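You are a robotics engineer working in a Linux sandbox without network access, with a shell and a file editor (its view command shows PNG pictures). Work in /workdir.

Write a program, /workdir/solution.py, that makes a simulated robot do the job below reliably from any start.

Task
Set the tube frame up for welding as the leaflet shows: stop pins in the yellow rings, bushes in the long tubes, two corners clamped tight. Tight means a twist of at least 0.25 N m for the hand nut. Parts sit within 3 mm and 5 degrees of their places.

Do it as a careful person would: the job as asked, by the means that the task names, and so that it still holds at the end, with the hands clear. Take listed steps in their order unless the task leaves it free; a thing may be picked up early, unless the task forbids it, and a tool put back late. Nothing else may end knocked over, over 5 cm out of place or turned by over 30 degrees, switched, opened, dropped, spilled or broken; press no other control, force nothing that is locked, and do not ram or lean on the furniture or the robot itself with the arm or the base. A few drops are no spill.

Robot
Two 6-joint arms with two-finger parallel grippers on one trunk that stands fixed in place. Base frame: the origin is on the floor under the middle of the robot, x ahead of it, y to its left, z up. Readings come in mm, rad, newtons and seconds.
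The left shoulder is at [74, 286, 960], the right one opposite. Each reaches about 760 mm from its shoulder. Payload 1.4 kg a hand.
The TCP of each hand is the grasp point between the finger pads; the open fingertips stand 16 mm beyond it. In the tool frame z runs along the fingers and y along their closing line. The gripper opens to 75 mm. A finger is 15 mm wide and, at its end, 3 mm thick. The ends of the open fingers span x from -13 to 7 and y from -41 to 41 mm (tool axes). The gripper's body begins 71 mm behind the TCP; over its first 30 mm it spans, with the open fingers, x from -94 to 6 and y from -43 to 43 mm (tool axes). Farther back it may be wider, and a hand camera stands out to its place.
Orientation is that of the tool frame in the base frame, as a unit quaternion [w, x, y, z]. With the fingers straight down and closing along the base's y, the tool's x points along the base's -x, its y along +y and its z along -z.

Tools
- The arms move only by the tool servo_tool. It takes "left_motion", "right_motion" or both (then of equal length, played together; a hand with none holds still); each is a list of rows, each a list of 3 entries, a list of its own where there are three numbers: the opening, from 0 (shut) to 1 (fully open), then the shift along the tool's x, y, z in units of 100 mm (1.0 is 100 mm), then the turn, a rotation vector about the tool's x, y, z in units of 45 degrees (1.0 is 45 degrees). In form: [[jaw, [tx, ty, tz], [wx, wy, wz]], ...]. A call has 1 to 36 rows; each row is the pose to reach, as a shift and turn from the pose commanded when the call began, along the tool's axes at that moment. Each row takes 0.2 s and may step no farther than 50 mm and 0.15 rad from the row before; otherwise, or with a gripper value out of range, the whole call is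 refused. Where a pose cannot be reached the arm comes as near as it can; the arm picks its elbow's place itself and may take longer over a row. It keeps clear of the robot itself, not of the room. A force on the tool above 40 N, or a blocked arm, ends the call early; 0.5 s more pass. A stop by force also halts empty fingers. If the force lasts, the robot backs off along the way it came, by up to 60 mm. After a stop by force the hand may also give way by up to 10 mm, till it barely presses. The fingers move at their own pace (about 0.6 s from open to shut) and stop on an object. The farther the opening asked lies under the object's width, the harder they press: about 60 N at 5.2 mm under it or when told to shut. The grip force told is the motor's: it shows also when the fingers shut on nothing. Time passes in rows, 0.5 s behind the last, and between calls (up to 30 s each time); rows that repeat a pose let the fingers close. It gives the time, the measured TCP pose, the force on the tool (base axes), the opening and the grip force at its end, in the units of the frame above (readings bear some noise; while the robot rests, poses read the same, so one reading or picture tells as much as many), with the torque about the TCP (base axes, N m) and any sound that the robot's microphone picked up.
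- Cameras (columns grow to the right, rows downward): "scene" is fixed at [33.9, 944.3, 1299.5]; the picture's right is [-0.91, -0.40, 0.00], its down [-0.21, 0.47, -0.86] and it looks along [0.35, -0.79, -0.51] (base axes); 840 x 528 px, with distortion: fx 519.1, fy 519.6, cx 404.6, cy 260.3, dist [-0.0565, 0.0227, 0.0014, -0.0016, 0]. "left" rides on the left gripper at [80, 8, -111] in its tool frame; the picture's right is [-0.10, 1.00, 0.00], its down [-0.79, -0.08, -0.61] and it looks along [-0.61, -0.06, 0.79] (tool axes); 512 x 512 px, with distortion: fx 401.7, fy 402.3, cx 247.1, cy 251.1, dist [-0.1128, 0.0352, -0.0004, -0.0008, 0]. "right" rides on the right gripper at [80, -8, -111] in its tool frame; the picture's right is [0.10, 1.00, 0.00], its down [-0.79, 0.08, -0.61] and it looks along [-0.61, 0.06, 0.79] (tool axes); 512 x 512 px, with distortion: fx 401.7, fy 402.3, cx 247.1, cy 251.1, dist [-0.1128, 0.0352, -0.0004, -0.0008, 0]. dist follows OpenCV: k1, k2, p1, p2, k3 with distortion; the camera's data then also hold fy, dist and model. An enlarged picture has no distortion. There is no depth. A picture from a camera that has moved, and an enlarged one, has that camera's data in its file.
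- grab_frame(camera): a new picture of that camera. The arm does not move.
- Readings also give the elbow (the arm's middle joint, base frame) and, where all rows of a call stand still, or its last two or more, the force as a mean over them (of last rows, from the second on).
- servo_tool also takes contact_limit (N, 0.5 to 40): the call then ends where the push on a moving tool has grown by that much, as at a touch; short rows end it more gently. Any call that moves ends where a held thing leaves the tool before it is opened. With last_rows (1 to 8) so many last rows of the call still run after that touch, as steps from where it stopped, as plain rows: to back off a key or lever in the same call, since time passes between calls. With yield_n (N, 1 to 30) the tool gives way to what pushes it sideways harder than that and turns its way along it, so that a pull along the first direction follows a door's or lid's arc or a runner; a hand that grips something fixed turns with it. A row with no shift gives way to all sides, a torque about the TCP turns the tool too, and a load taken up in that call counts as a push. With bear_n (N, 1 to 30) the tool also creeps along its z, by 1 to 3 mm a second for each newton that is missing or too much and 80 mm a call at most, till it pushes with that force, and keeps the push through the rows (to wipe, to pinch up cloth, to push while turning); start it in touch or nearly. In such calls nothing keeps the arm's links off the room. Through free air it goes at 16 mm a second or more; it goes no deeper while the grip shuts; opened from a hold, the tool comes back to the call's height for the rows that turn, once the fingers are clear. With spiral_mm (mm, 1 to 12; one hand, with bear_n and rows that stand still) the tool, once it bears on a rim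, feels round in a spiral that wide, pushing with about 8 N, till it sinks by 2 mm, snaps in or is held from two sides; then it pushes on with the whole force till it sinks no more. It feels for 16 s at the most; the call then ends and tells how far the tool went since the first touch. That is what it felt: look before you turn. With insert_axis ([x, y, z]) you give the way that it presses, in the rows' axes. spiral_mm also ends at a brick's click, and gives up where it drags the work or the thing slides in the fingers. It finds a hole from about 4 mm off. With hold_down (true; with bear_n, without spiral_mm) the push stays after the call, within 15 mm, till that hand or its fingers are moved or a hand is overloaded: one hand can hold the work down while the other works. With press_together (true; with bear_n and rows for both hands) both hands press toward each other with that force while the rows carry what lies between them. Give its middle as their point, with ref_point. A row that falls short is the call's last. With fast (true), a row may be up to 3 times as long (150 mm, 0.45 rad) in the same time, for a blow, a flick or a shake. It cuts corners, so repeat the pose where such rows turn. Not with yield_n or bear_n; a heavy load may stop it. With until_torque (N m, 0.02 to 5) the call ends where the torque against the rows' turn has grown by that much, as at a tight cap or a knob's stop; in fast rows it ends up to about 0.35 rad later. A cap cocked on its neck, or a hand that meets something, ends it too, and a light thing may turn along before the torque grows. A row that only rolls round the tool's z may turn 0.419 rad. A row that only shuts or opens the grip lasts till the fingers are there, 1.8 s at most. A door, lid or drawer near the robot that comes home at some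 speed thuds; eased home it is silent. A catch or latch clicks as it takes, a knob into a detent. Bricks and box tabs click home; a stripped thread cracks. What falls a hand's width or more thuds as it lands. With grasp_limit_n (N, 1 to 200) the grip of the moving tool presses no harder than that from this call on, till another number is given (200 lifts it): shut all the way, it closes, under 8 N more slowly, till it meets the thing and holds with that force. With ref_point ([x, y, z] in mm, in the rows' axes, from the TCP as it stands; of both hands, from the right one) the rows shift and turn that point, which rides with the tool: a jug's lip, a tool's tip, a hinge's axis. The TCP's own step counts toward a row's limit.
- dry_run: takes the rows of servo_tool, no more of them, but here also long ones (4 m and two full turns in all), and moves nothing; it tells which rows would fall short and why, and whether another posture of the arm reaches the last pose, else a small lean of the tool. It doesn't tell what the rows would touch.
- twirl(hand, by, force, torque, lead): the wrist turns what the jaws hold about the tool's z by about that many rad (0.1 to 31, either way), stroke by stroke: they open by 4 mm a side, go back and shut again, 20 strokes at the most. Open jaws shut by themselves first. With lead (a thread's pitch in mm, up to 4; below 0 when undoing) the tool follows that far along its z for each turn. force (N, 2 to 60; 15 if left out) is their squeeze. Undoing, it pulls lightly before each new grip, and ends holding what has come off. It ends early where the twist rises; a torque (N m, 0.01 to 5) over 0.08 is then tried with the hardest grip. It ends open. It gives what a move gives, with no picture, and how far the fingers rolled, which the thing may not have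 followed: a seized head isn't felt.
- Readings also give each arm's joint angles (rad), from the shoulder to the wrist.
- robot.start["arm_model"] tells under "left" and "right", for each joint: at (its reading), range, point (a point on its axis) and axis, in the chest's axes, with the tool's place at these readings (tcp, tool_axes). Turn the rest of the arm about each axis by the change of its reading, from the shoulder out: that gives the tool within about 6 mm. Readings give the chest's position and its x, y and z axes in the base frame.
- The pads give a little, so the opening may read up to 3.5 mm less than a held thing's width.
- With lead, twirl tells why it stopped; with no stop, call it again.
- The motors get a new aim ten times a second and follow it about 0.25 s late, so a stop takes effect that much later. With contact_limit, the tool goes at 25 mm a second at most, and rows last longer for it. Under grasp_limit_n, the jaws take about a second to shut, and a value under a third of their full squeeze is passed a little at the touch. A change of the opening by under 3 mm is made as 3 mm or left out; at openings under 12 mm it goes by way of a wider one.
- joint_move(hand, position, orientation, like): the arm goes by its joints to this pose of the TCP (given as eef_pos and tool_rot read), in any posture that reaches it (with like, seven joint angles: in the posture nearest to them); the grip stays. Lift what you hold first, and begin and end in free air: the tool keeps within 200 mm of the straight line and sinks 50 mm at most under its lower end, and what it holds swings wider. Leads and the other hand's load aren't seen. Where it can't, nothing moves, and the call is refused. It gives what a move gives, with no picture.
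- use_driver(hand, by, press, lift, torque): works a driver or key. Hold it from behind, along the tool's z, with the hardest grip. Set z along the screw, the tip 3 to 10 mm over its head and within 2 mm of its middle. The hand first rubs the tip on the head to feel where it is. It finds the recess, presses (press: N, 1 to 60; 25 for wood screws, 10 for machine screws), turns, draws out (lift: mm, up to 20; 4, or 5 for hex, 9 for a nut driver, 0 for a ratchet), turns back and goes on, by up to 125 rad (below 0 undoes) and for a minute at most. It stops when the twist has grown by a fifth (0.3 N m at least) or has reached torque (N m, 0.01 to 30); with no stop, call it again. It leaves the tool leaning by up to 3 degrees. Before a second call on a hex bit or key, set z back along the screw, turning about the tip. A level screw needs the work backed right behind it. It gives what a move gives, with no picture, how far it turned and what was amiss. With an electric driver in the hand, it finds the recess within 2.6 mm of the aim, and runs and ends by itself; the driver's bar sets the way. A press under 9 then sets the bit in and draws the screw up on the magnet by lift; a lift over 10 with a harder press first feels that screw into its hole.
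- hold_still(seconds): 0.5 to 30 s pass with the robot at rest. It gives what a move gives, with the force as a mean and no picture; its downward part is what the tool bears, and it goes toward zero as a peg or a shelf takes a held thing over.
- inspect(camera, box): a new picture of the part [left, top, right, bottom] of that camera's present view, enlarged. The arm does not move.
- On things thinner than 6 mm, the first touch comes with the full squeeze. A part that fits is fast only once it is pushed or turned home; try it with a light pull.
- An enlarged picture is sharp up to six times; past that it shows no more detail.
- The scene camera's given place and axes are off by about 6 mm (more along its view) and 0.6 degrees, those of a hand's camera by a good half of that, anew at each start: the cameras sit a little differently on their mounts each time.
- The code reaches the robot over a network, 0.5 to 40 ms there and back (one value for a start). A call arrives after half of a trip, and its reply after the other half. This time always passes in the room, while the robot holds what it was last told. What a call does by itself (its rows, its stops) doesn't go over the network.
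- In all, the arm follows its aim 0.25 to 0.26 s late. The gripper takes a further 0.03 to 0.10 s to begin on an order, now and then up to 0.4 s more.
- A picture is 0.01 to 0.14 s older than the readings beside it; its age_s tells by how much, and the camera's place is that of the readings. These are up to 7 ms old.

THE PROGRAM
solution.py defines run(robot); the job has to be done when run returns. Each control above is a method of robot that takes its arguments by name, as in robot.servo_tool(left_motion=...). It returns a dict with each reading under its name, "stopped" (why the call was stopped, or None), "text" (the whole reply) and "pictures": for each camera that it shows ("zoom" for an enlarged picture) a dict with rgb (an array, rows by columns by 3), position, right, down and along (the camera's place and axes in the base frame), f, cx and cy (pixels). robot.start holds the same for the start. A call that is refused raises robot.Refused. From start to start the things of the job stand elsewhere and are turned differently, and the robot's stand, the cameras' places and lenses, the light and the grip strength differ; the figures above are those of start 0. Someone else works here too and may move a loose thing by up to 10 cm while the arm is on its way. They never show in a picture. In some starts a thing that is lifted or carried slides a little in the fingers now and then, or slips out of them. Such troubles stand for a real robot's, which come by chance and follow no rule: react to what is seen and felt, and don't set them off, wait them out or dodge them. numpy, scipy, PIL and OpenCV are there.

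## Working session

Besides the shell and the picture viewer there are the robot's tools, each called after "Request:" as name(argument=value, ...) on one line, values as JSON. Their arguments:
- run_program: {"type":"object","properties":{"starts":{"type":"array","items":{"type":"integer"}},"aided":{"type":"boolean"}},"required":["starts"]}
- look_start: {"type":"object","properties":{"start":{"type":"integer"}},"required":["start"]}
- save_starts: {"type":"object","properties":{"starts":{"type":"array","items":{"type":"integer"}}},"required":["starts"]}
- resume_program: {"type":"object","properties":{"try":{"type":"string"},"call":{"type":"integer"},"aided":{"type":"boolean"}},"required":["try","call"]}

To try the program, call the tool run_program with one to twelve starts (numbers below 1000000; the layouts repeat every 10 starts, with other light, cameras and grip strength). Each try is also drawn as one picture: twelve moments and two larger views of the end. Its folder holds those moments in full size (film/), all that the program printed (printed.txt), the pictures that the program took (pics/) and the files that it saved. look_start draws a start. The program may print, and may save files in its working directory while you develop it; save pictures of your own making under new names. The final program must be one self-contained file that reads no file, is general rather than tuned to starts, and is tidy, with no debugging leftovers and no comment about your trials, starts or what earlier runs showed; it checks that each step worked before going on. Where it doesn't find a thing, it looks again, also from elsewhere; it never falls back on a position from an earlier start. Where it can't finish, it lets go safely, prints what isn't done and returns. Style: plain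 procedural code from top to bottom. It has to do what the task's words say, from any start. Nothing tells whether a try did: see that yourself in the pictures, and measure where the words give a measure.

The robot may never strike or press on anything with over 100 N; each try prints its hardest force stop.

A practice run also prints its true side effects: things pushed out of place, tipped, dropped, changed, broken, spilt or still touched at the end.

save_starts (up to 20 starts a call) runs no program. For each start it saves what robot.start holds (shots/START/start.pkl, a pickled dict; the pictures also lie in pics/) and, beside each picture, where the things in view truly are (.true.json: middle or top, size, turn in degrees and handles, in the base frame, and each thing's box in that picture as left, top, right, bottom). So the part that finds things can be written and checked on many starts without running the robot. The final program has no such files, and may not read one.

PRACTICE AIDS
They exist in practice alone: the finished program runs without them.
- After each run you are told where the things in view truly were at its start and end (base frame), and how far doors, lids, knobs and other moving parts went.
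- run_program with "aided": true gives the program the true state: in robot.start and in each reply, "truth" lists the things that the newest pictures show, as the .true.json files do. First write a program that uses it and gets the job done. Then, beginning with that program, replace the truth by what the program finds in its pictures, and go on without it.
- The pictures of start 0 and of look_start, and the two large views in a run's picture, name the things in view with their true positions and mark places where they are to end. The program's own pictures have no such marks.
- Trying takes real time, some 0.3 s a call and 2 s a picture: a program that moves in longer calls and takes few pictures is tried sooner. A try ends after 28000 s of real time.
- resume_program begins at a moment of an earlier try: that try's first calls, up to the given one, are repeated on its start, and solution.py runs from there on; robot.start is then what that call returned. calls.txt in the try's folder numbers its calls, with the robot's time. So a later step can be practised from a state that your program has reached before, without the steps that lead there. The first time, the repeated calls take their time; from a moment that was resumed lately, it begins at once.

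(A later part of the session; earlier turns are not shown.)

Request:
run_program(starts=[40,41,42,43,44,45,46,47,48,49])

```text
start 40: the program ran to its end; ended at 518 s after 317 calls; force stops 0; side effects: none; picture: runs/020_start40/film.png
truly, at the start (base frame, mm): stop pin middle [313.0, -107.0, 760.0], turned 51.0 degrees; stop pin middle [700.0, -170.0, 760.0], turned -135.0 degrees; stop pin middle [505.0, -374.0, 760.0], turned 91.0 degrees; stop pin middle [496.0, -248.0, 760.0], turned -127.0 degrees; stop pin middle [686.0, -276.0, 760.0], turned -146.0 degrees; stop pin middle [398.0, -315.0, 760.0], turned 119.0 degrees; stop pin middle [555.0, -397.0, 752.0], turned -180.0 degrees; stop pin middle [667.0, -241.0, 752.0], turned 90.0 degrees; long tube middle [477.0, 293.0, 752.0], turned 0.0 degrees; long tube middle [587.0, 356.0, 752.0], turned 5.0 degrees; short tube middle [377.0, 566.0, 752.0], turned -14.0 degrees; short tube middle [575.0, 445.0, 752.0], turned -11.0 degrees; bronze bush middle [625.0, -454.0, 759.0], turned 106.0 degrees; clamp bar middle [490.0, -158.0, 747.0], turned -106.0 degrees; thick washer middle [740.0, -374.0, 744.0], turned -96.0 degrees; bronze bush middle [642.0, -334.0, 751.0], turned 84.0 degrees
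truly, at the end (base frame, mm): stop pin middle [380.0, 0.0, 775.0], turned 171.0 degrees; stop pin middle [380.0, 200.0, 775.0], turned 71.0 degrees; stop pin middle [650.0, -287.0, 752.0], turned -34.0 degrees; stop pin middle [667.0, -241.0, 752.0], turned 90.0 degrees; long tube middle [477.0, 293.0, 752.0], turned 0.0 degrees; long tube middle [587.0, 356.0, 752.0], turned 5.0 degrees; short tube middle [377.0, 566.0, 752.0], turned -14.0 degrees; short tube middle [575.0, 445.0, 752.0], turned -11.0 degrees; bronze bush middle [625.0, -454.0, 759.0], turned 106.0 degrees; clamp bar middle [490.0, -158.0, 747.0], turned -106.0 degrees; thick washer middle [740.0, -374.0, 744.0], turned -96.0 degrees; bronze bush middle [640.0, -350.0, 751.0], turned 85.0 degrees; clamp bar middle [394.0, -181.0, 747.0], turned 90.0 degrees; thick washer middle [508.0, -308.0, 744.0], turned -33.0 degrees; hand nut middle [302.0, -163.0, 755.0], turned 102.0 degrees; hand nut middle [322.0, -300.0, 755.0], turned -89.0 degrees
solution.py:1965: RuntimeWarning: invalid value encountered in arccos
  f = lambda T: '%d/%d' % (np.degrees(np.arccos(-(T @ m['grasp'])[2, 2])) * -np.sign((T @ m['grasp'])[2, 0] + 1e-6), np.degrees(np.arcsin((T @ m['grasp'])[2, 1])))
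1f [%s>%s gaps %s]' % (m['hand'], m['cost'], f(m['taken']), f(m['left']), m['gaps'])
                                                                             ~^^^^^^^^^^^
  File "solution.py", line 1965, in <lambda>
    f = lambda T: '%d/%d' % (np.degrees(np.arccos(-(T @ m['grasp'])[2, 2])) * -np.sign((T @ m['grasp'])[2, 0] + 1e-6), np.degrees(np.arcsin((T @ m['grasp'])[2, 1])))
                  ~~~~~~~~^~~~~~~~~~~~~~~~~~~~~~~~~~~~~~~~~~~~~~~~~~~~~~~~~~~~~~~~~~~~~~~~~~~~~~~~~~~~~~~~~~~~~~~~~~~~~~~~~~~~~~~~~~~~~~~~~~~~~~~~~~~~~~~~~~~~~~~~~~~
ValueError: cannot convert float NaN to integer

start 41: the program ran to its end; ended at 1682 s after 879 calls; force stops 0; side effects: none; picture: runs/020_start41/film.png
truly, at the start (base frame, mm): stop pin middle [541.0, -132.0, 760.0], turned -175.0 degrees; stop pin middle [216.0, -325.0, 760.0], turned -23.0 degrees; stop pin middle [246.0, -605.0, 760.0], turned -60.0 degrees; stop pin middle [360.0, -516.0, 760.0], turned 117.0 degrees; stop pin middle [393.0, -661.0, 760.0], turned -72.0 degrees; stop pin middle [545.0, -694.0, 760.0], turned -104.0 degrees; stop pin middle [310.0, -542.0, 760.0], turned -137.0 degrees; stop pin middle [397.0, -530.0, 752.0], turned 111.0 degrees; long tube middle [414.0, 91.0, 752.0], turned 180.0 degrees; long tube middle [380.0, 20.0, 752.0], turned -5.0 degrees; short tube middle [440.0, 313.0, 752.0], turned -137.0 degrees; short tube middle [500.0, 167.0, 752.0], turned -21.0 degrees; bronze bush middle [597.0, -565.0, 759.0], turned -21.0 degrees; clamp bar middle [435.0, -753.0, 747.0], turned -110.0 degrees; thick washer middle [337.0, -719.0, 744.0], turned -161.0 degrees; bronze bush middle [301.0, -397.0, 759.0], turned -28.0 degrees
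truly, at the end (base frame, mm): stop pin middle [480.0, -100.0, 775.0], turned 146.0 degrees; stop pin middle [280.0, -100.0, 775.0], turned -54.0 degrees; stop pin middle [280.0, -300.0, 775.0], turned 101.0 degrees; stop pin middle [430.0, -50.0, 775.0], turned -41.0 degrees; stop pin middle [430.0, -350.0, 775.0], turned 9.0 degrees; stop pin middle [480.0, -300.0, 775.0], turned -64.0 degrees; stop pin middle [330.0, -350.0, 775.0], turned 13.0 degrees; stop pin middle [330.0, -50.0, 775.0], turned -91.0 degrees; long tube middle [456.0, -200.0, 786.0], turned 90.0 degrees; long tube middle [304.0, -202.0, 786.0], turned -90.0 degrees; short tube middle [377.0, -75.0, 786.0], turned -180.0 degrees; short tube middle [382.0, -326.0, 786.0], turned 0.0 degrees; bronze bush middle [456.0, -200.0, 794.0], turned 9.0 degrees; clamp bar middle [330.0, -100.0, 806.0], turned -135.0 degrees; thick washer middle [330.0, -100.0, 817.0], turned 44.0 degrees; bronze bush middle [305.0, -202.0, 794.0], turned 53.0 degrees
Not done: a long tube sits 3.2 mm off its place.

start 42: the program ran to its end; ended at 2326 s after 1501 calls; force stops 0; side effects: none; picture: runs/020_start42/film.png
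truly, at the start (base frame, mm): stop pin middle [509.0, -140.0, 760.0], turned 172.0 degrees; stop pin middle [340.0, -217.0, 760.0], turned 169.0 degrees; stop pin middle [490.0, -321.0, 760.0], turned -172.0 degrees; stop pin middle [441.0, -304.0, 760.0], turned 7.0 degrees; stop pin middle [481.0, -388.0, 760.0], turned 37.0 degrees; stop pin middle [700.0, -324.0, 760.0], turned 19.0 degrees; stop pin middle [782.0, -404.0, 752.0], turned -12.0 degrees; stop pin middle [464.0, -218.0, 760.0], turned 141.0 degrees; long tube middle [589.0, 330.0, 752.0], turned 179.0 degrees; long tube middle [506.0, 276.0, 752.0], turned -5.0 degrees; short tube middle [658.0, 474.0, 752.0], turned -177.0 degrees; short tube middle [431.0, 433.0, 752.0], turned 34.0 degrees; bronze bush middle [537.0, -367.0, 759.0], turned 8.0 degrees; clamp bar middle [571.0, -502.0, 747.0], turned -80.0 degrees; thick washer middle [473.0, -447.0, 744.0], turned 20.0 degrees; bronze bush middle [520.0, -275.0, 759.0], turned -34.0 degrees
truly, at the end (base frame, mm): stop pin middle [480.0, 200.0, 775.0], turned -59.0 degrees; stop pin middle [430.0, -50.0, 775.0], turned 50.0 degrees; stop pin middle [580.0, -100.0, 775.0], turned -54.0 degrees; stop pin middle [430.0, 150.0, 775.0], turned -42.0 degrees; stop pin middle [630.0, -50.0, 775.0], turned 138.0 degrees; stop pin middle [630.0, 150.0, 775.0], turned -167.0 degrees; stop pin middle [480.0, -100.0, 775.0], turned 31.0 degrees; long tube middle [606.0, 48.0, 786.0], turned 90.0 degrees; long tube middle [454.0, 49.0, 786.0], turned -90.0 degrees; short tube middle [530.0, 175.0, 786.0], turned -180.0 degrees; short tube middle [531.0, -76.0, 786.0], turned 0.0 degrees; bronze bush middle [606.0, 48.0, 794.0], turned -43.0 degrees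; clamp bar middle [480.0, 150.0, 806.0], turned 45.0 degrees; thick washer middle [580.0, -50.0, 817.0], turned -25.0 degrees; bronze bush middle [454.0, 49.0, 794.0], turned 6.0 degrees; clamp bar middle [580.0, -50.0, 806.0], turned 45.0 degrees
et_jaw
    play(hand, np.array([STATE[hand]['command']] * 2))
    ~~~~^^^^^^^^^^^^^^^^^^^^^^^^^^^^^^^^^^^^^^^^^^^^^^
  File "solution.py", line 1058, in play
    reply = STATE['robot'].servo_tool(**{hand + '_motion': rows}, **limits)
  File "solution.py", line 1974, in call
    if os.path.exists('/workdir/STOP') or os.path.exists('STOP') or time.time() - T0 > CAP[0] or LOG['calls'] > CAP[1]: raise KeyboardInterrupt('cap')
                                                                                                                        ^^^^^^^^^^^^^^^^^^^^^^^^^^^^^^
KeyboardInterrupt: cap

start 43: the program ran to its end; ended at 1689 s after 963 calls; force stops 0; side effects: none; picture: runs/020_start43/film.png
truly, at the start (base frame, mm): stop pin middle [448.0, -357.0, 760.0], turned -162.0 degrees; stop pin middle [510.0, -303.0, 760.0], turned -128.0 degrees; stop pin middle [674.0, 5.0, 752.0], turned -41.0 degrees; stop pin middle [652.0, -94.0, 760.0], turned -24.0 degrees; stop pin middle [311.0, -222.0, 760.0], turned 37.0 degrees; stop pin middle [534.0, -395.0, 752.0], turned 87.0 degrees; stop pin middle [697.0, -362.0, 760.0], turned 70.0 degrees; stop pin middle [359.0, -209.0, 760.0], turned 72.0 degrees; long tube middle [459.0, 391.0, 752.0], turned -179.0 degrees; long tube middle [526.0, 315.0, 752.0], turned 2.0 degrees; short tube middle [551.0, 597.0, 752.0], turned -61.0 degrees; short tube middle [367.0, 445.0, 752.0], turned 0.0 degrees; bronze bush middle [754.0, -277.0,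 759.0], turned 136.0 degrees; clamp bar middle [714.0, -190.0, 747.0], turned -99.0 degrees; thick washer middle [642.0, -39.0, 744.0], turned 34.0 degrees; bronze bush middle [697.0, -414.0, 759.0], turned 98.0 degrees
truly, at the end (base frame, mm): stop pin middle [380.0, 200.0, 775.0], turned -2.0 degrees; stop pin middle [530.0, -50.0, 775.0], turned -119.0 degrees; stop pin middle [674.0, 4.0, 752.0], turned -38.0 degrees; stop pin middle [580.0, 0.0, 775.0], turned -46.0 degrees; stop pin middle [380.0, 0.0, 775.0], turned 117.0 degrees; stop pin middle [580.0, 200.0, 775.0], turned -130.0 degrees; stop pin middle [430.0, 250.0, 775.0], turned 131.0 degrees; stop pin middle [430.0, -50.0, 775.0], turned 72.0 degrees; long tube middle [459.0, 391.0, 752.0], turned -179.0 degrees; long tube middle [526.0, 315.0, 752.0], turned 2.0 degrees; short tube middle [551.0, 597.0, 752.0], turned -61.0 degrees; short tube middle [367.0, 445.0, 752.0], turned 0.0 degrees; bronze bush middle [754.0, -277.0, 759.0], turned 136.0 degrees; clamp bar middle [666.0, -128.0, 747.0], turned -107.0 degrees; thick washer middle [642.0, -39.0, 744.0], turned 34.0 degrees; bronze bush middle [697.0, -414.0, 759.0], turned 98.0 degrees
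Not done: 1 of 8 of the kind pin are not set.
Not done: 2 of 2 of the kind long tube are not set.
Not done: 2 of 2 of the kind short tube are not set.
Not done: 2 of 2 of the kind bush are not set.
Not done: 2 of 2 of the kind bar are not set.
Not done: 2 of 2 of the kind washer are not set.
Not done: 2 of 2 of the kind nut are not set.

start 44: the program ran to its end; ended at 2347 s after 1501 calls; force stops 0; side effects: none; picture: runs/020_start44/film.png
truly, at the start (base frame, mm): stop pin middle [331.0, -110.0, 760.0], turned 149.0 degrees; stop pin middle [457.0, -152.0, 760.0], turned -166.0 degrees; stop pin middle [731.0, -215.0, 760.0], turned 78.0 degrees; stop pin middle [502.0, -226.0, 760.0], turned 99.0 degrees; stop pin middle [381.0, -185.0, 760.0], turned 133.0 degrees; stop pin middle [392.0, -317.0, 760.0], turned 66.0 degrees; stop pin middle [725.0, -298.0, 760.0], turned 126.0 degrees; stop pin middle [741.0, -395.0, 760.0], turned -59.0 degrees; long tube middle [522.0, 345.0, 752.0], turned -178.0 degrees; long tube middle [492.0, 292.0, 752.0], turned -3.0 degrees; short tube middle [617.0, 530.0, 752.0], turned 142.0 degrees; short tube middle [569.0, 428.0, 752.0], turned 177.0 degrees; bronze bush middle [501.0, -319.0, 759.0], turned -170.0 degrees; clamp bar middle [593.0, -466.0, 747.0], turned 178.0 degrees; thick washer middle [357.0, -303.0, 744.0], turned -52.0 degrees; bronze bush middle [475.0, -391.0, 759.0], turned 107.0 degrees
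truly, at the end (base frame, mm): stop pin middle [630.0, 150.0, 775.0], turned 146.0 degrees; stop pin middle [480.0, -100.0, 775.0], turned 114.0 degrees; stop pin middle [480.0, 200.0, 775.0], turned 88.0 degrees; stop pin middle [580.0, -100.0, 775.0], turned 120.0 degrees; stop pin middle [430.0, -50.0, 775.0], turned -168.0 degrees; stop pin middle [430.0, 150.0, 775.0], turned -154.0 degrees; stop pin middle [630.0, -50.0, 775.0], turned -165.0 degrees; stop pin middle [580.0, 201.0, 775.0], turned -59.0 degrees; long tube middle [606.0, 49.0, 786.0], turned 90.0 degrees; long tube middle [454.0, 51.0, 786.0], turned -90.0 degrees; short tube middle [530.0, -74.0, 786.0], turned 0.0 degrees; short tube middle [533.0, 176.0, 786.0], turned -180.0 degrees; bronze bush middle [454.0, 51.0, 794.0], turned 169.0 degrees; clamp bar middle [480.0, 151.0, 806.0], turned -135.0 degrees; thick washer middle [479.0, 150.0, 817.0], turned -28.0 degrees; bronze bush middle [606.0, 49.0, 794.0], turned -122.0 degrees
et_jaw
    play(hand, np.array([STATE[hand]['command']] * 2))
    ~~~~^^^^^^^^^^^^^^^^^^^^^^^^^^^^^^^^^^^^^^^^^^^^^^
  File "solution.py", line 1058, in play
    reply = STATE['robot'].servo_tool(**{hand + '_motion': rows}, **limits)
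  File "solution.py", line 1974, in call
    if os.path.exists('/workdir/STOP') or os.path.exists('STOP') or time.time() - T0 > CAP[0] or LOG['calls'] > CAP[1]: raise KeyboardInterrupt('cap')
                                                                                                                        ^^^^^^^^^^^^^^^^^^^^^^^^^^^^^^
KeyboardInterrupt: cap

start 45: the program ran to its end; ended at 2365 s after 1501 calls; force stops 0; side effects: ff nut0 is still touched; picture: runs/020_start45/film.png
truly, at the start (base frame, mm): stop pin middle [449.0, -218.0, 760.0], turned -72.0 degrees; stop pin middle [333.0, -377.0, 760.0], turned -75.0 degrees; stop pin middle [345.0, -235.0, 760.0], turned -64.0 degrees; stop pin middle [633.0, -187.0, 760.0], turned 34.0 degrees; stop pin middle [499.0, -239.0, 771.0], turned -79.0 degrees; stop pin middle [493.0, -440.0, 760.0], turned 39.0 degrees; stop pin middle [446.0, -139.0, 760.0], turned 104.0 degrees; stop pin middle [281.0, -167.0, 760.0], turned 87.0 degrees; long tube middle [406.0, 398.0, 752.0], turned -178.0 degrees; long tube middle [406.0, 298.0, 752.0], turned -1.0 degrees; short tube middle [361.0, 624.0, 752.0], turned 68.0 degrees; short tube middle [325.0, 488.0, 752.0], turned 14.0 degrees; bronze bush middle [294.0, -294.0, 759.0], turned -103.0 degrees; clamp bar middle [270.0, -44.0, 747.0], turned 114.0 degrees; thick washer middle [408.0, -298.0, 744.0], turned -156.0 degrees; bronze bush middle [492.0, -101.0, 751.0], turned 151.0 degrees
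truly, at the end (base frame, mm): stop pin middle [480.0, -50.0, 775.0], turned -92.0 degrees; stop pin middle [380.0, 250.0, 775.0], turned -47.0 degrees; stop pin middle [330.0, 200.0, 775.0], turned -121.0 degrees; stop pin middle [530.0, 200.0, 775.0], turned 62.0 degrees; stop pin middle [530.0, 0.0, 775.0], turned -177.0 degrees; stop pin middle [480.0, 250.0, 775.0], turned -51.0 degrees; stop pin middle [330.0, 0.0, 775.0], turned 156.0 degrees; long tube middle [506.0, 100.0, 786.0], turned 90.0 degrees; long tube middle [355.0, 100.0, 786.0], turned -90.0 degrees; short tube middle [431.0, 225.0, 786.0], turned 180.0 degrees; short tube middle [431.0, -25.0, 786.0], turned 0.0 degrees; bronze bush middle [355.0, 100.0, 794.0], turned 57.0 degrees; clamp bar middle [380.0, 200.0, 806.0], turned -135.0 degrees; thick washer middle [380.0, 200.0, 817.0], turned 48.0 degrees; bronze bush middle [506.0, 100.0, 794.0], turned -71.0 degrees; clamp bar middle [480.0, -1.0, 806.0], turned 45.0 degrees
.T], 1), **limits):
       ~~~~^^^^^^^^^^^^^^^^^^^^^^^^^^^^^^^^^^^^^^^^^^^^^^^^^^^^^^^^^^^^^^^^^^^^^^^^^^^^^^^^^^^^^
  File "solution.py", line 1058, in play
    reply = STATE['robot'].servo_tool(**{hand + '_motion': rows}, **limits)
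  File "solution.py", line 1974, in call
    if os.path.exists('/workdir/STOP') or os.path.exists('STOP') or time.time() - T0 > CAP[0] or LOG['calls'] > CAP[1]: raise KeyboardInterrupt('cap')
                                                                                                                        ^^^^^^^^^^^^^^^^^^^^^^^^^^^^^^
KeyboardInterrupt: cap

start 46: the program ran to its end; ended at 1692 s after 875 calls; force stops 0; side effects: none; picture: runs/020_start46/film.png
truly, at the start (base frame, mm): stop pin middle [638.0, 63.0, 760.0], turned -24.0 degrees; stop pin middle [554.0, -98.0, 760.0], turned 65.0 degrees; stop pin middle [392.0, -213.0, 760.0], turned -82.0 degrees; stop pin middle [385.0, -296.0, 760.0], turned 139.0 degrees; stop pin middle [415.0, -132.0, 760.0], turned 97.0 degrees; stop pin middle [451.0, -288.0, 760.0], turned 95.0 degrees; stop pin middle [650.0, -195.0, 760.0], turned 143.0 degrees; stop pin middle [658.0, -419.0, 760.0], turned -109.0 degrees; long tube middle [519.0, 406.0, 752.0], turned 175.0 degrees; long tube middle [524.0, 317.0, 752.0], turned 2.0 degrees; short tube middle [524.0, 623.0, 752.0], turned 81.0 degrees; short tube middle [455.0, 478.0, 752.0], turned -5.0 degrees; bronze bush middle [540.0, -435.0, 759.0], turned 66.0 degrees; clamp bar middle [322.0, -9.0, 747.0], turned -88.0 degrees; thick washer middle [420.0, -375.0, 744.0], turned 135.0 degrees; bronze bush middle [296.0, -100.0, 759.0], turned -104.0 degrees
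truly, at the end (base frame, mm): stop pin middle [580.0, 0.0, 775.0], turned -5.0 degrees; stop pin middle [380.0, 200.0, 775.0], turned 44.0 degrees; stop pin middle [430.0, 250.0, 775.0], turned -111.0 degrees; stop pin middle [430.0, -50.0, 775.0], turned -13.0 degrees; stop pin middle [530.0, -50.0, 775.0], turned 125.0 degrees; stop pin middle [580.0, 200.0, 775.0], turned 2.0 degrees; stop pin middle [530.0, 250.0, 775.0], turned 51.0 degrees; long tube middle [556.0, 100.0, 786.0], turned 90.0 degrees; long tube middle [404.0, 101.0, 786.0], turned -90.0 degrees; short tube middle [482.0, 225.0, 786.0], turned -180.0 degrees; short tube middle [479.0, -23.0, 786.0], turned 0.0 degrees; bronze bush middle [556.0, 100.0, 794.0], turned 46.0 degrees; clamp bar middle [430.0, 200.0, 806.0], turned 46.0 degrees; thick washer middle [430.0, 201.0, 817.0], turned 120.0 degrees; bronze bush middle [404.0, 101.0, 794.0], turned -114.0 degrees; clamp bar middle [530.0, 1.0, 806.0], turned 46.0 degrees

start 47: the program ran to its end; ended at 1187 s after 652 calls; force stops 1, the hardest at 40 N; side effects: none; picture: runs/020_start47/film.png
truly, at the start (base frame, mm): stop pin middle [247.0, -394.0, 760.0], turned -19.0 degrees; stop pin middle [356.0, -661.0, 760.0], turned -71.0 degrees; stop pin middle [534.0, -337.0, 760.0], turned 28.0 degrees; stop pin middle [514.0, -714.0, 760.0], turned -91.0 degrees; stop pin middle [562.0, -536.0, 760.0], turned 0.0 degrees; stop pin middle [292.0, -533.0, 760.0], turned 142.0 degrees; stop pin middle [459.0, -719.0, 760.0], turned -111.0 degrees; stop pin middle [291.0, -603.0, 760.0], turned 104.0 degrees; long tube middle [404.0, 310.0, 752.0], turned 176.0 degrees; long tube middle [401.0, 30.0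, 752.0], turned 8.0 degrees; short tube middle [394.0, 229.0, 752.0], turned -172.0 degrees; short tube middle [522.0, 139.0, 752.0], turned -156.0 degrees; bronze bush middle [586.0, -475.0, 759.0], turned -78.0 degrees; clamp bar middle [397.0, -446.0, 747.0], turned 79.0 degrees; thick washer middle [651.0, -578.0, 744.0], turned -103.0 degrees; bronze bush middle [256.0, -474.0, 759.0], turned -100.0 degrees
truly, at the end (base frame, mm): stop pin middle [280.0, -300.0, 775.0], turned -58.0 degrees; stop pin middle [280.0, -100.0, 775.0], turned 79.0 degrees; stop pin middle [480.0, -300.0, 775.0], turned 58.0 degrees; stop pin middle [330.0, -50.0, 775.0], turned 39.0 degrees; stop pin middle [480.0, -100.0, 775.0], turned 32.0 degrees; stop pin middle [430.0, -350.0, 775.0], turned -57.0 degrees; stop pin middle [430.0, -50.0, 775.0], turned -92.0 degrees; stop pin middle [330.0, -350.0, 775.0], turned -155.0 degrees; long tube middle [305.0, -201.0, 786.0], turned -91.0 degrees; long tube middle [456.0, -199.0, 786.0], turned 90.0 degrees; short tube middle [381.0, -324.0, 786.0], turned -1.0 degrees; short tube middle [380.0, -75.0, 786.0], turned -180.0 degrees; bronze bush middle [456.0, -199.0, 794.0], turned -58.0 degrees; clamp bar middle [431.0, -300.0, 806.0], turned -134.0 degrees; thick washer middle [651.0, -578.0, 744.0], turned -103.0 degrees; bronze bush middle [305.0, -201.0, 794.0], turned -161.0 degrees
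Not done: 1 of 2 of the kind bar are not set.
Not done: 2 of 2 of the kind washer are not set.
Not done: 2 of 2 of the kind nut are not set.

start 48: the program ran to its end; ended at 2075 s after 1208 calls; force stops 0; side effects: none; picture: runs/020_start48/film.png
truly, at the start (base frame, mm): stop pin middle [372.0, -256.0, 760.0], turned -11.0 degrees; stop pin middle [425.0, -102.0, 760.0], turned -160.0 degrees; stop pin middle [314.0, -175.0, 760.0], turned -16.0 degrees; stop pin middle [447.0, -381.0, 760.0], turned -17.0 degrees; stop pin middle [403.0, -302.0, 760.0], turned -80.0 degrees; stop pin middle [301.0, -341.0, 760.0], turned -153.0 degrees; stop pin middle [514.0, -281.0, 760.0], turned -29.0 degrees; stop pin middle [697.0, -244.0, 760.0], turned -164.0 degrees; long tube middle [599.0, 395.0, 752.0], turned -179.0 degrees; long tube middle [400.0, 322.0, 752.0], turned 172.0 degrees; short tube middle [547.0, 581.0, 752.0], turned -53.0 degrees; short tube middle [374.0, 471.0, 752.0], turned 0.0 degrees; bronze bush middle [753.0, -398.0, 759.0], turned -97.0 degrees; clamp bar middle [473.0, -197.0, 747.0], turned -87.0 degrees; thick washer middle [318.0, -386.0, 744.0], turned 25.0 degrees; bronze bush middle [428.0, -217.0, 759.0], turned 9.0 degrees
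truly, at the end (base frame, mm): stop pin middle [380.0, 200.0, 775.0], turned 127.0 degrees; stop pin middle [380.0, 0.0, 775.0], turned -35.0 degrees; stop pin middle [580.0, 0.0, 775.0], turned 82.0 degrees; stop pin middle [580.0, 200.0, 775.0], turned 83.0 degrees; stop pin middle [430.0, 250.0, 775.0], turned -60.0 degrees; stop pin middle [530.0, -50.0, 775.0], turned -29.0 degrees; stop pin middle [530.0, 250.0, 775.0], turned -166.0 degrees; long tube middle [404.0, 101.0, 786.0], turned -90.0 degrees; long tube middle [556.0, 99.0, 786.0], turned 90.0 degrees; short tube middle [482.0, 225.0, 786.0], turned 180.0 degrees; short tube middle [478.0, -25.0, 786.0], turned 0.0 degrees; bronze bush middle [555.0, 99.0, 794.0], turned -17.0 degrees; clamp bar middle [530.0, 1.0, 806.0], turned -135.0 degrees; thick washer middle [530.0, 0.0, 817.0], turned 20.0 degrees; bronze bush middle [404.0, 101.0, 794.0], turned -71.0 degrees; clamp bar middle [430.0, 199.0, 806.0], turned -135.0 degrees

start 49: the program ran to its end; ended at 1938 s after 1045 calls; force stops 0; side effects: none; picture: runs/020_start49/film.png
truly, at the start (base frame, mm): stop pin middle [520.0, -458.0, 760.0], turned 2.0 degrees; stop pin middle [496.0, -189.0, 760.0], turned 128.0 degrees; stop pin middle [489.0, -412.0, 760.0], turned 50.0 degrees; stop pin middle [472.0, -352.0, 760.0], turned 117.0 degrees; stop pin middle [342.0, -142.0, 760.0], turned -132.0 degrees; stop pin middle [595.0, -461.0, 760.0], turned -125.0 degrees; stop pin middle [615.0, -143.0, 760.0], turned 91.0 degrees; stop pin middle [536.0, -375.0, 752.0], turned 90.0 degrees; long tube middle [532.0, 358.0, 752.0], turned -5.0 degrees; long tube middle [544.0, 271.0, 752.0], turned -7.0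 degrees; short tube middle [571.0, 509.0, 752.0], turned -76.0 degrees; short tube middle [398.0, 521.0, 752.0], turned 90.0 degrees; bronze bush middle [680.0, -78.0, 759.0], turned 126.0 degrees; clamp bar middle [756.0, -348.0, 747.0], turned 6.0 degrees; thick washer middle [371.0, -277.0, 744.0], turned -162.0 degrees; bronze bush middle [612.0, -511.0, 759.0], turned -166.0 degrees
truly, at the end (base frame, mm): stop pin middle [430.0, 150.0, 775.0], turned 162.0 degrees; stop pin middle [630.0, 150.0, 775.0], turned -174.0 degrees; stop pin middle [430.0, -50.0, 775.0], turned 92.0 degrees; stop pin middle [630.0, -50.0, 775.0], turned -55.0 degrees; stop pin middle [580.0, 200.0, 775.0], turned 11.0 degrees; stop pin middle [480.0, 200.0, 775.0], turned -41.0 degrees; long tube middle [604.0, 51.0, 786.0], turned 90.0 degrees; long tube middle [455.0, 50.0, 786.0], turned -90.0 degrees; short tube middle [529.0, 176.0, 786.0], turned -180.0 degrees; short tube middle [528.0, -75.0, 786.0], turned 0.0 degrees; bronze bush middle [604.0, 51.0, 794.0], turned 134.0 degrees; clamp bar middle [580.0, -50.0, 806.0], turned 45.0 degrees; thick washer middle [580.0, -50.0, 817.0], turned 130.0 degrees; bronze bush middle [454.0, 50.0, 794.0], turned -146.0 degrees; clamp bar middle [480.0, 150.0, 806.0], turned -134.0 degrees; thick washer middle [480.0, 150.0, 817.0], turned -138.0 degrees
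Not done: a nut is not tight.
```

```bash
cd /workdir; ls; wc -l src/*.py; cat v.sh q.sh; ls runs | tail -12
```

```text
build.py
dbg.py
ed.py
exp_head.py
fake.py
fit3.py
kin.py
lib.py
lint.py
mont.py
old
pics
q.sh
r.py
runs
shots
solution.py
src
st0.pkl
st1.pkl
st1b.pkl
start0
t10.py
t11.py
t12.py
t13.py
t20.py
t21.py
t22.py
t23.py
t24.py
t25.py
t26.py
t3.py
t30.py
t31.py
t32.py
t33.py
t4.py
t40.py
t41.py
t42.py
t43.py
t44.py
t45.py
t46.py
t47.py
t48.py
t49.py
t5.py
t50.py
t51.py
t52.py
t53.py
t54.py
t55.py
t56.py
t6.py
t7.py
t8.py
t9.py
two.sh
v.sh
vis0.py
   71 src/p0_head.py
  110 src/p1_arm.py
   80 src/p2_shapes.py
  217 src/p3_see.py
  133 src/p4_fit.py
  171 src/p5_search.py
  235 src/p6_plan.py
  220 src/p7_move.py
  171 src/p8_look.py
  528 src/p9_job.py
 1936 total
#!/bin/bash
# v.sh run start lo hi [exclude-regex]
awk -v lo=$3 -v hi=$4 '/^\[/{c=substr($1,2)+0; if(c>=lo&&c<=hi){$2="";$3="";print}}' /workdir/runs/$(printf %03d $1)_start$2/log.txt | grep -v -E "checkpoint|${5:-zzzz}" | sed 's/np.float64//; s/\([0-9]\.[0-9][0-9]\)[0-9]*/\1/g; s/[a-z]* joints allow a turn[^|]*//' | tr -s ' ' | cut -c1-${6:-140}
#!/bin/bash
# show the log of the newest run(s)
n=$(ls /workdir/runs | tail -1 | cut -c1-3); for d in /workdir/runs/${n}_*; do echo "== $d"; grep -v checkpoint $d/log.txt; done; date
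019_start38
019_start39
020_start40
020_start41
020_start42
020_start43
020_start44
020_start45
020_start46
020_start47
020_start48
020_start49
```

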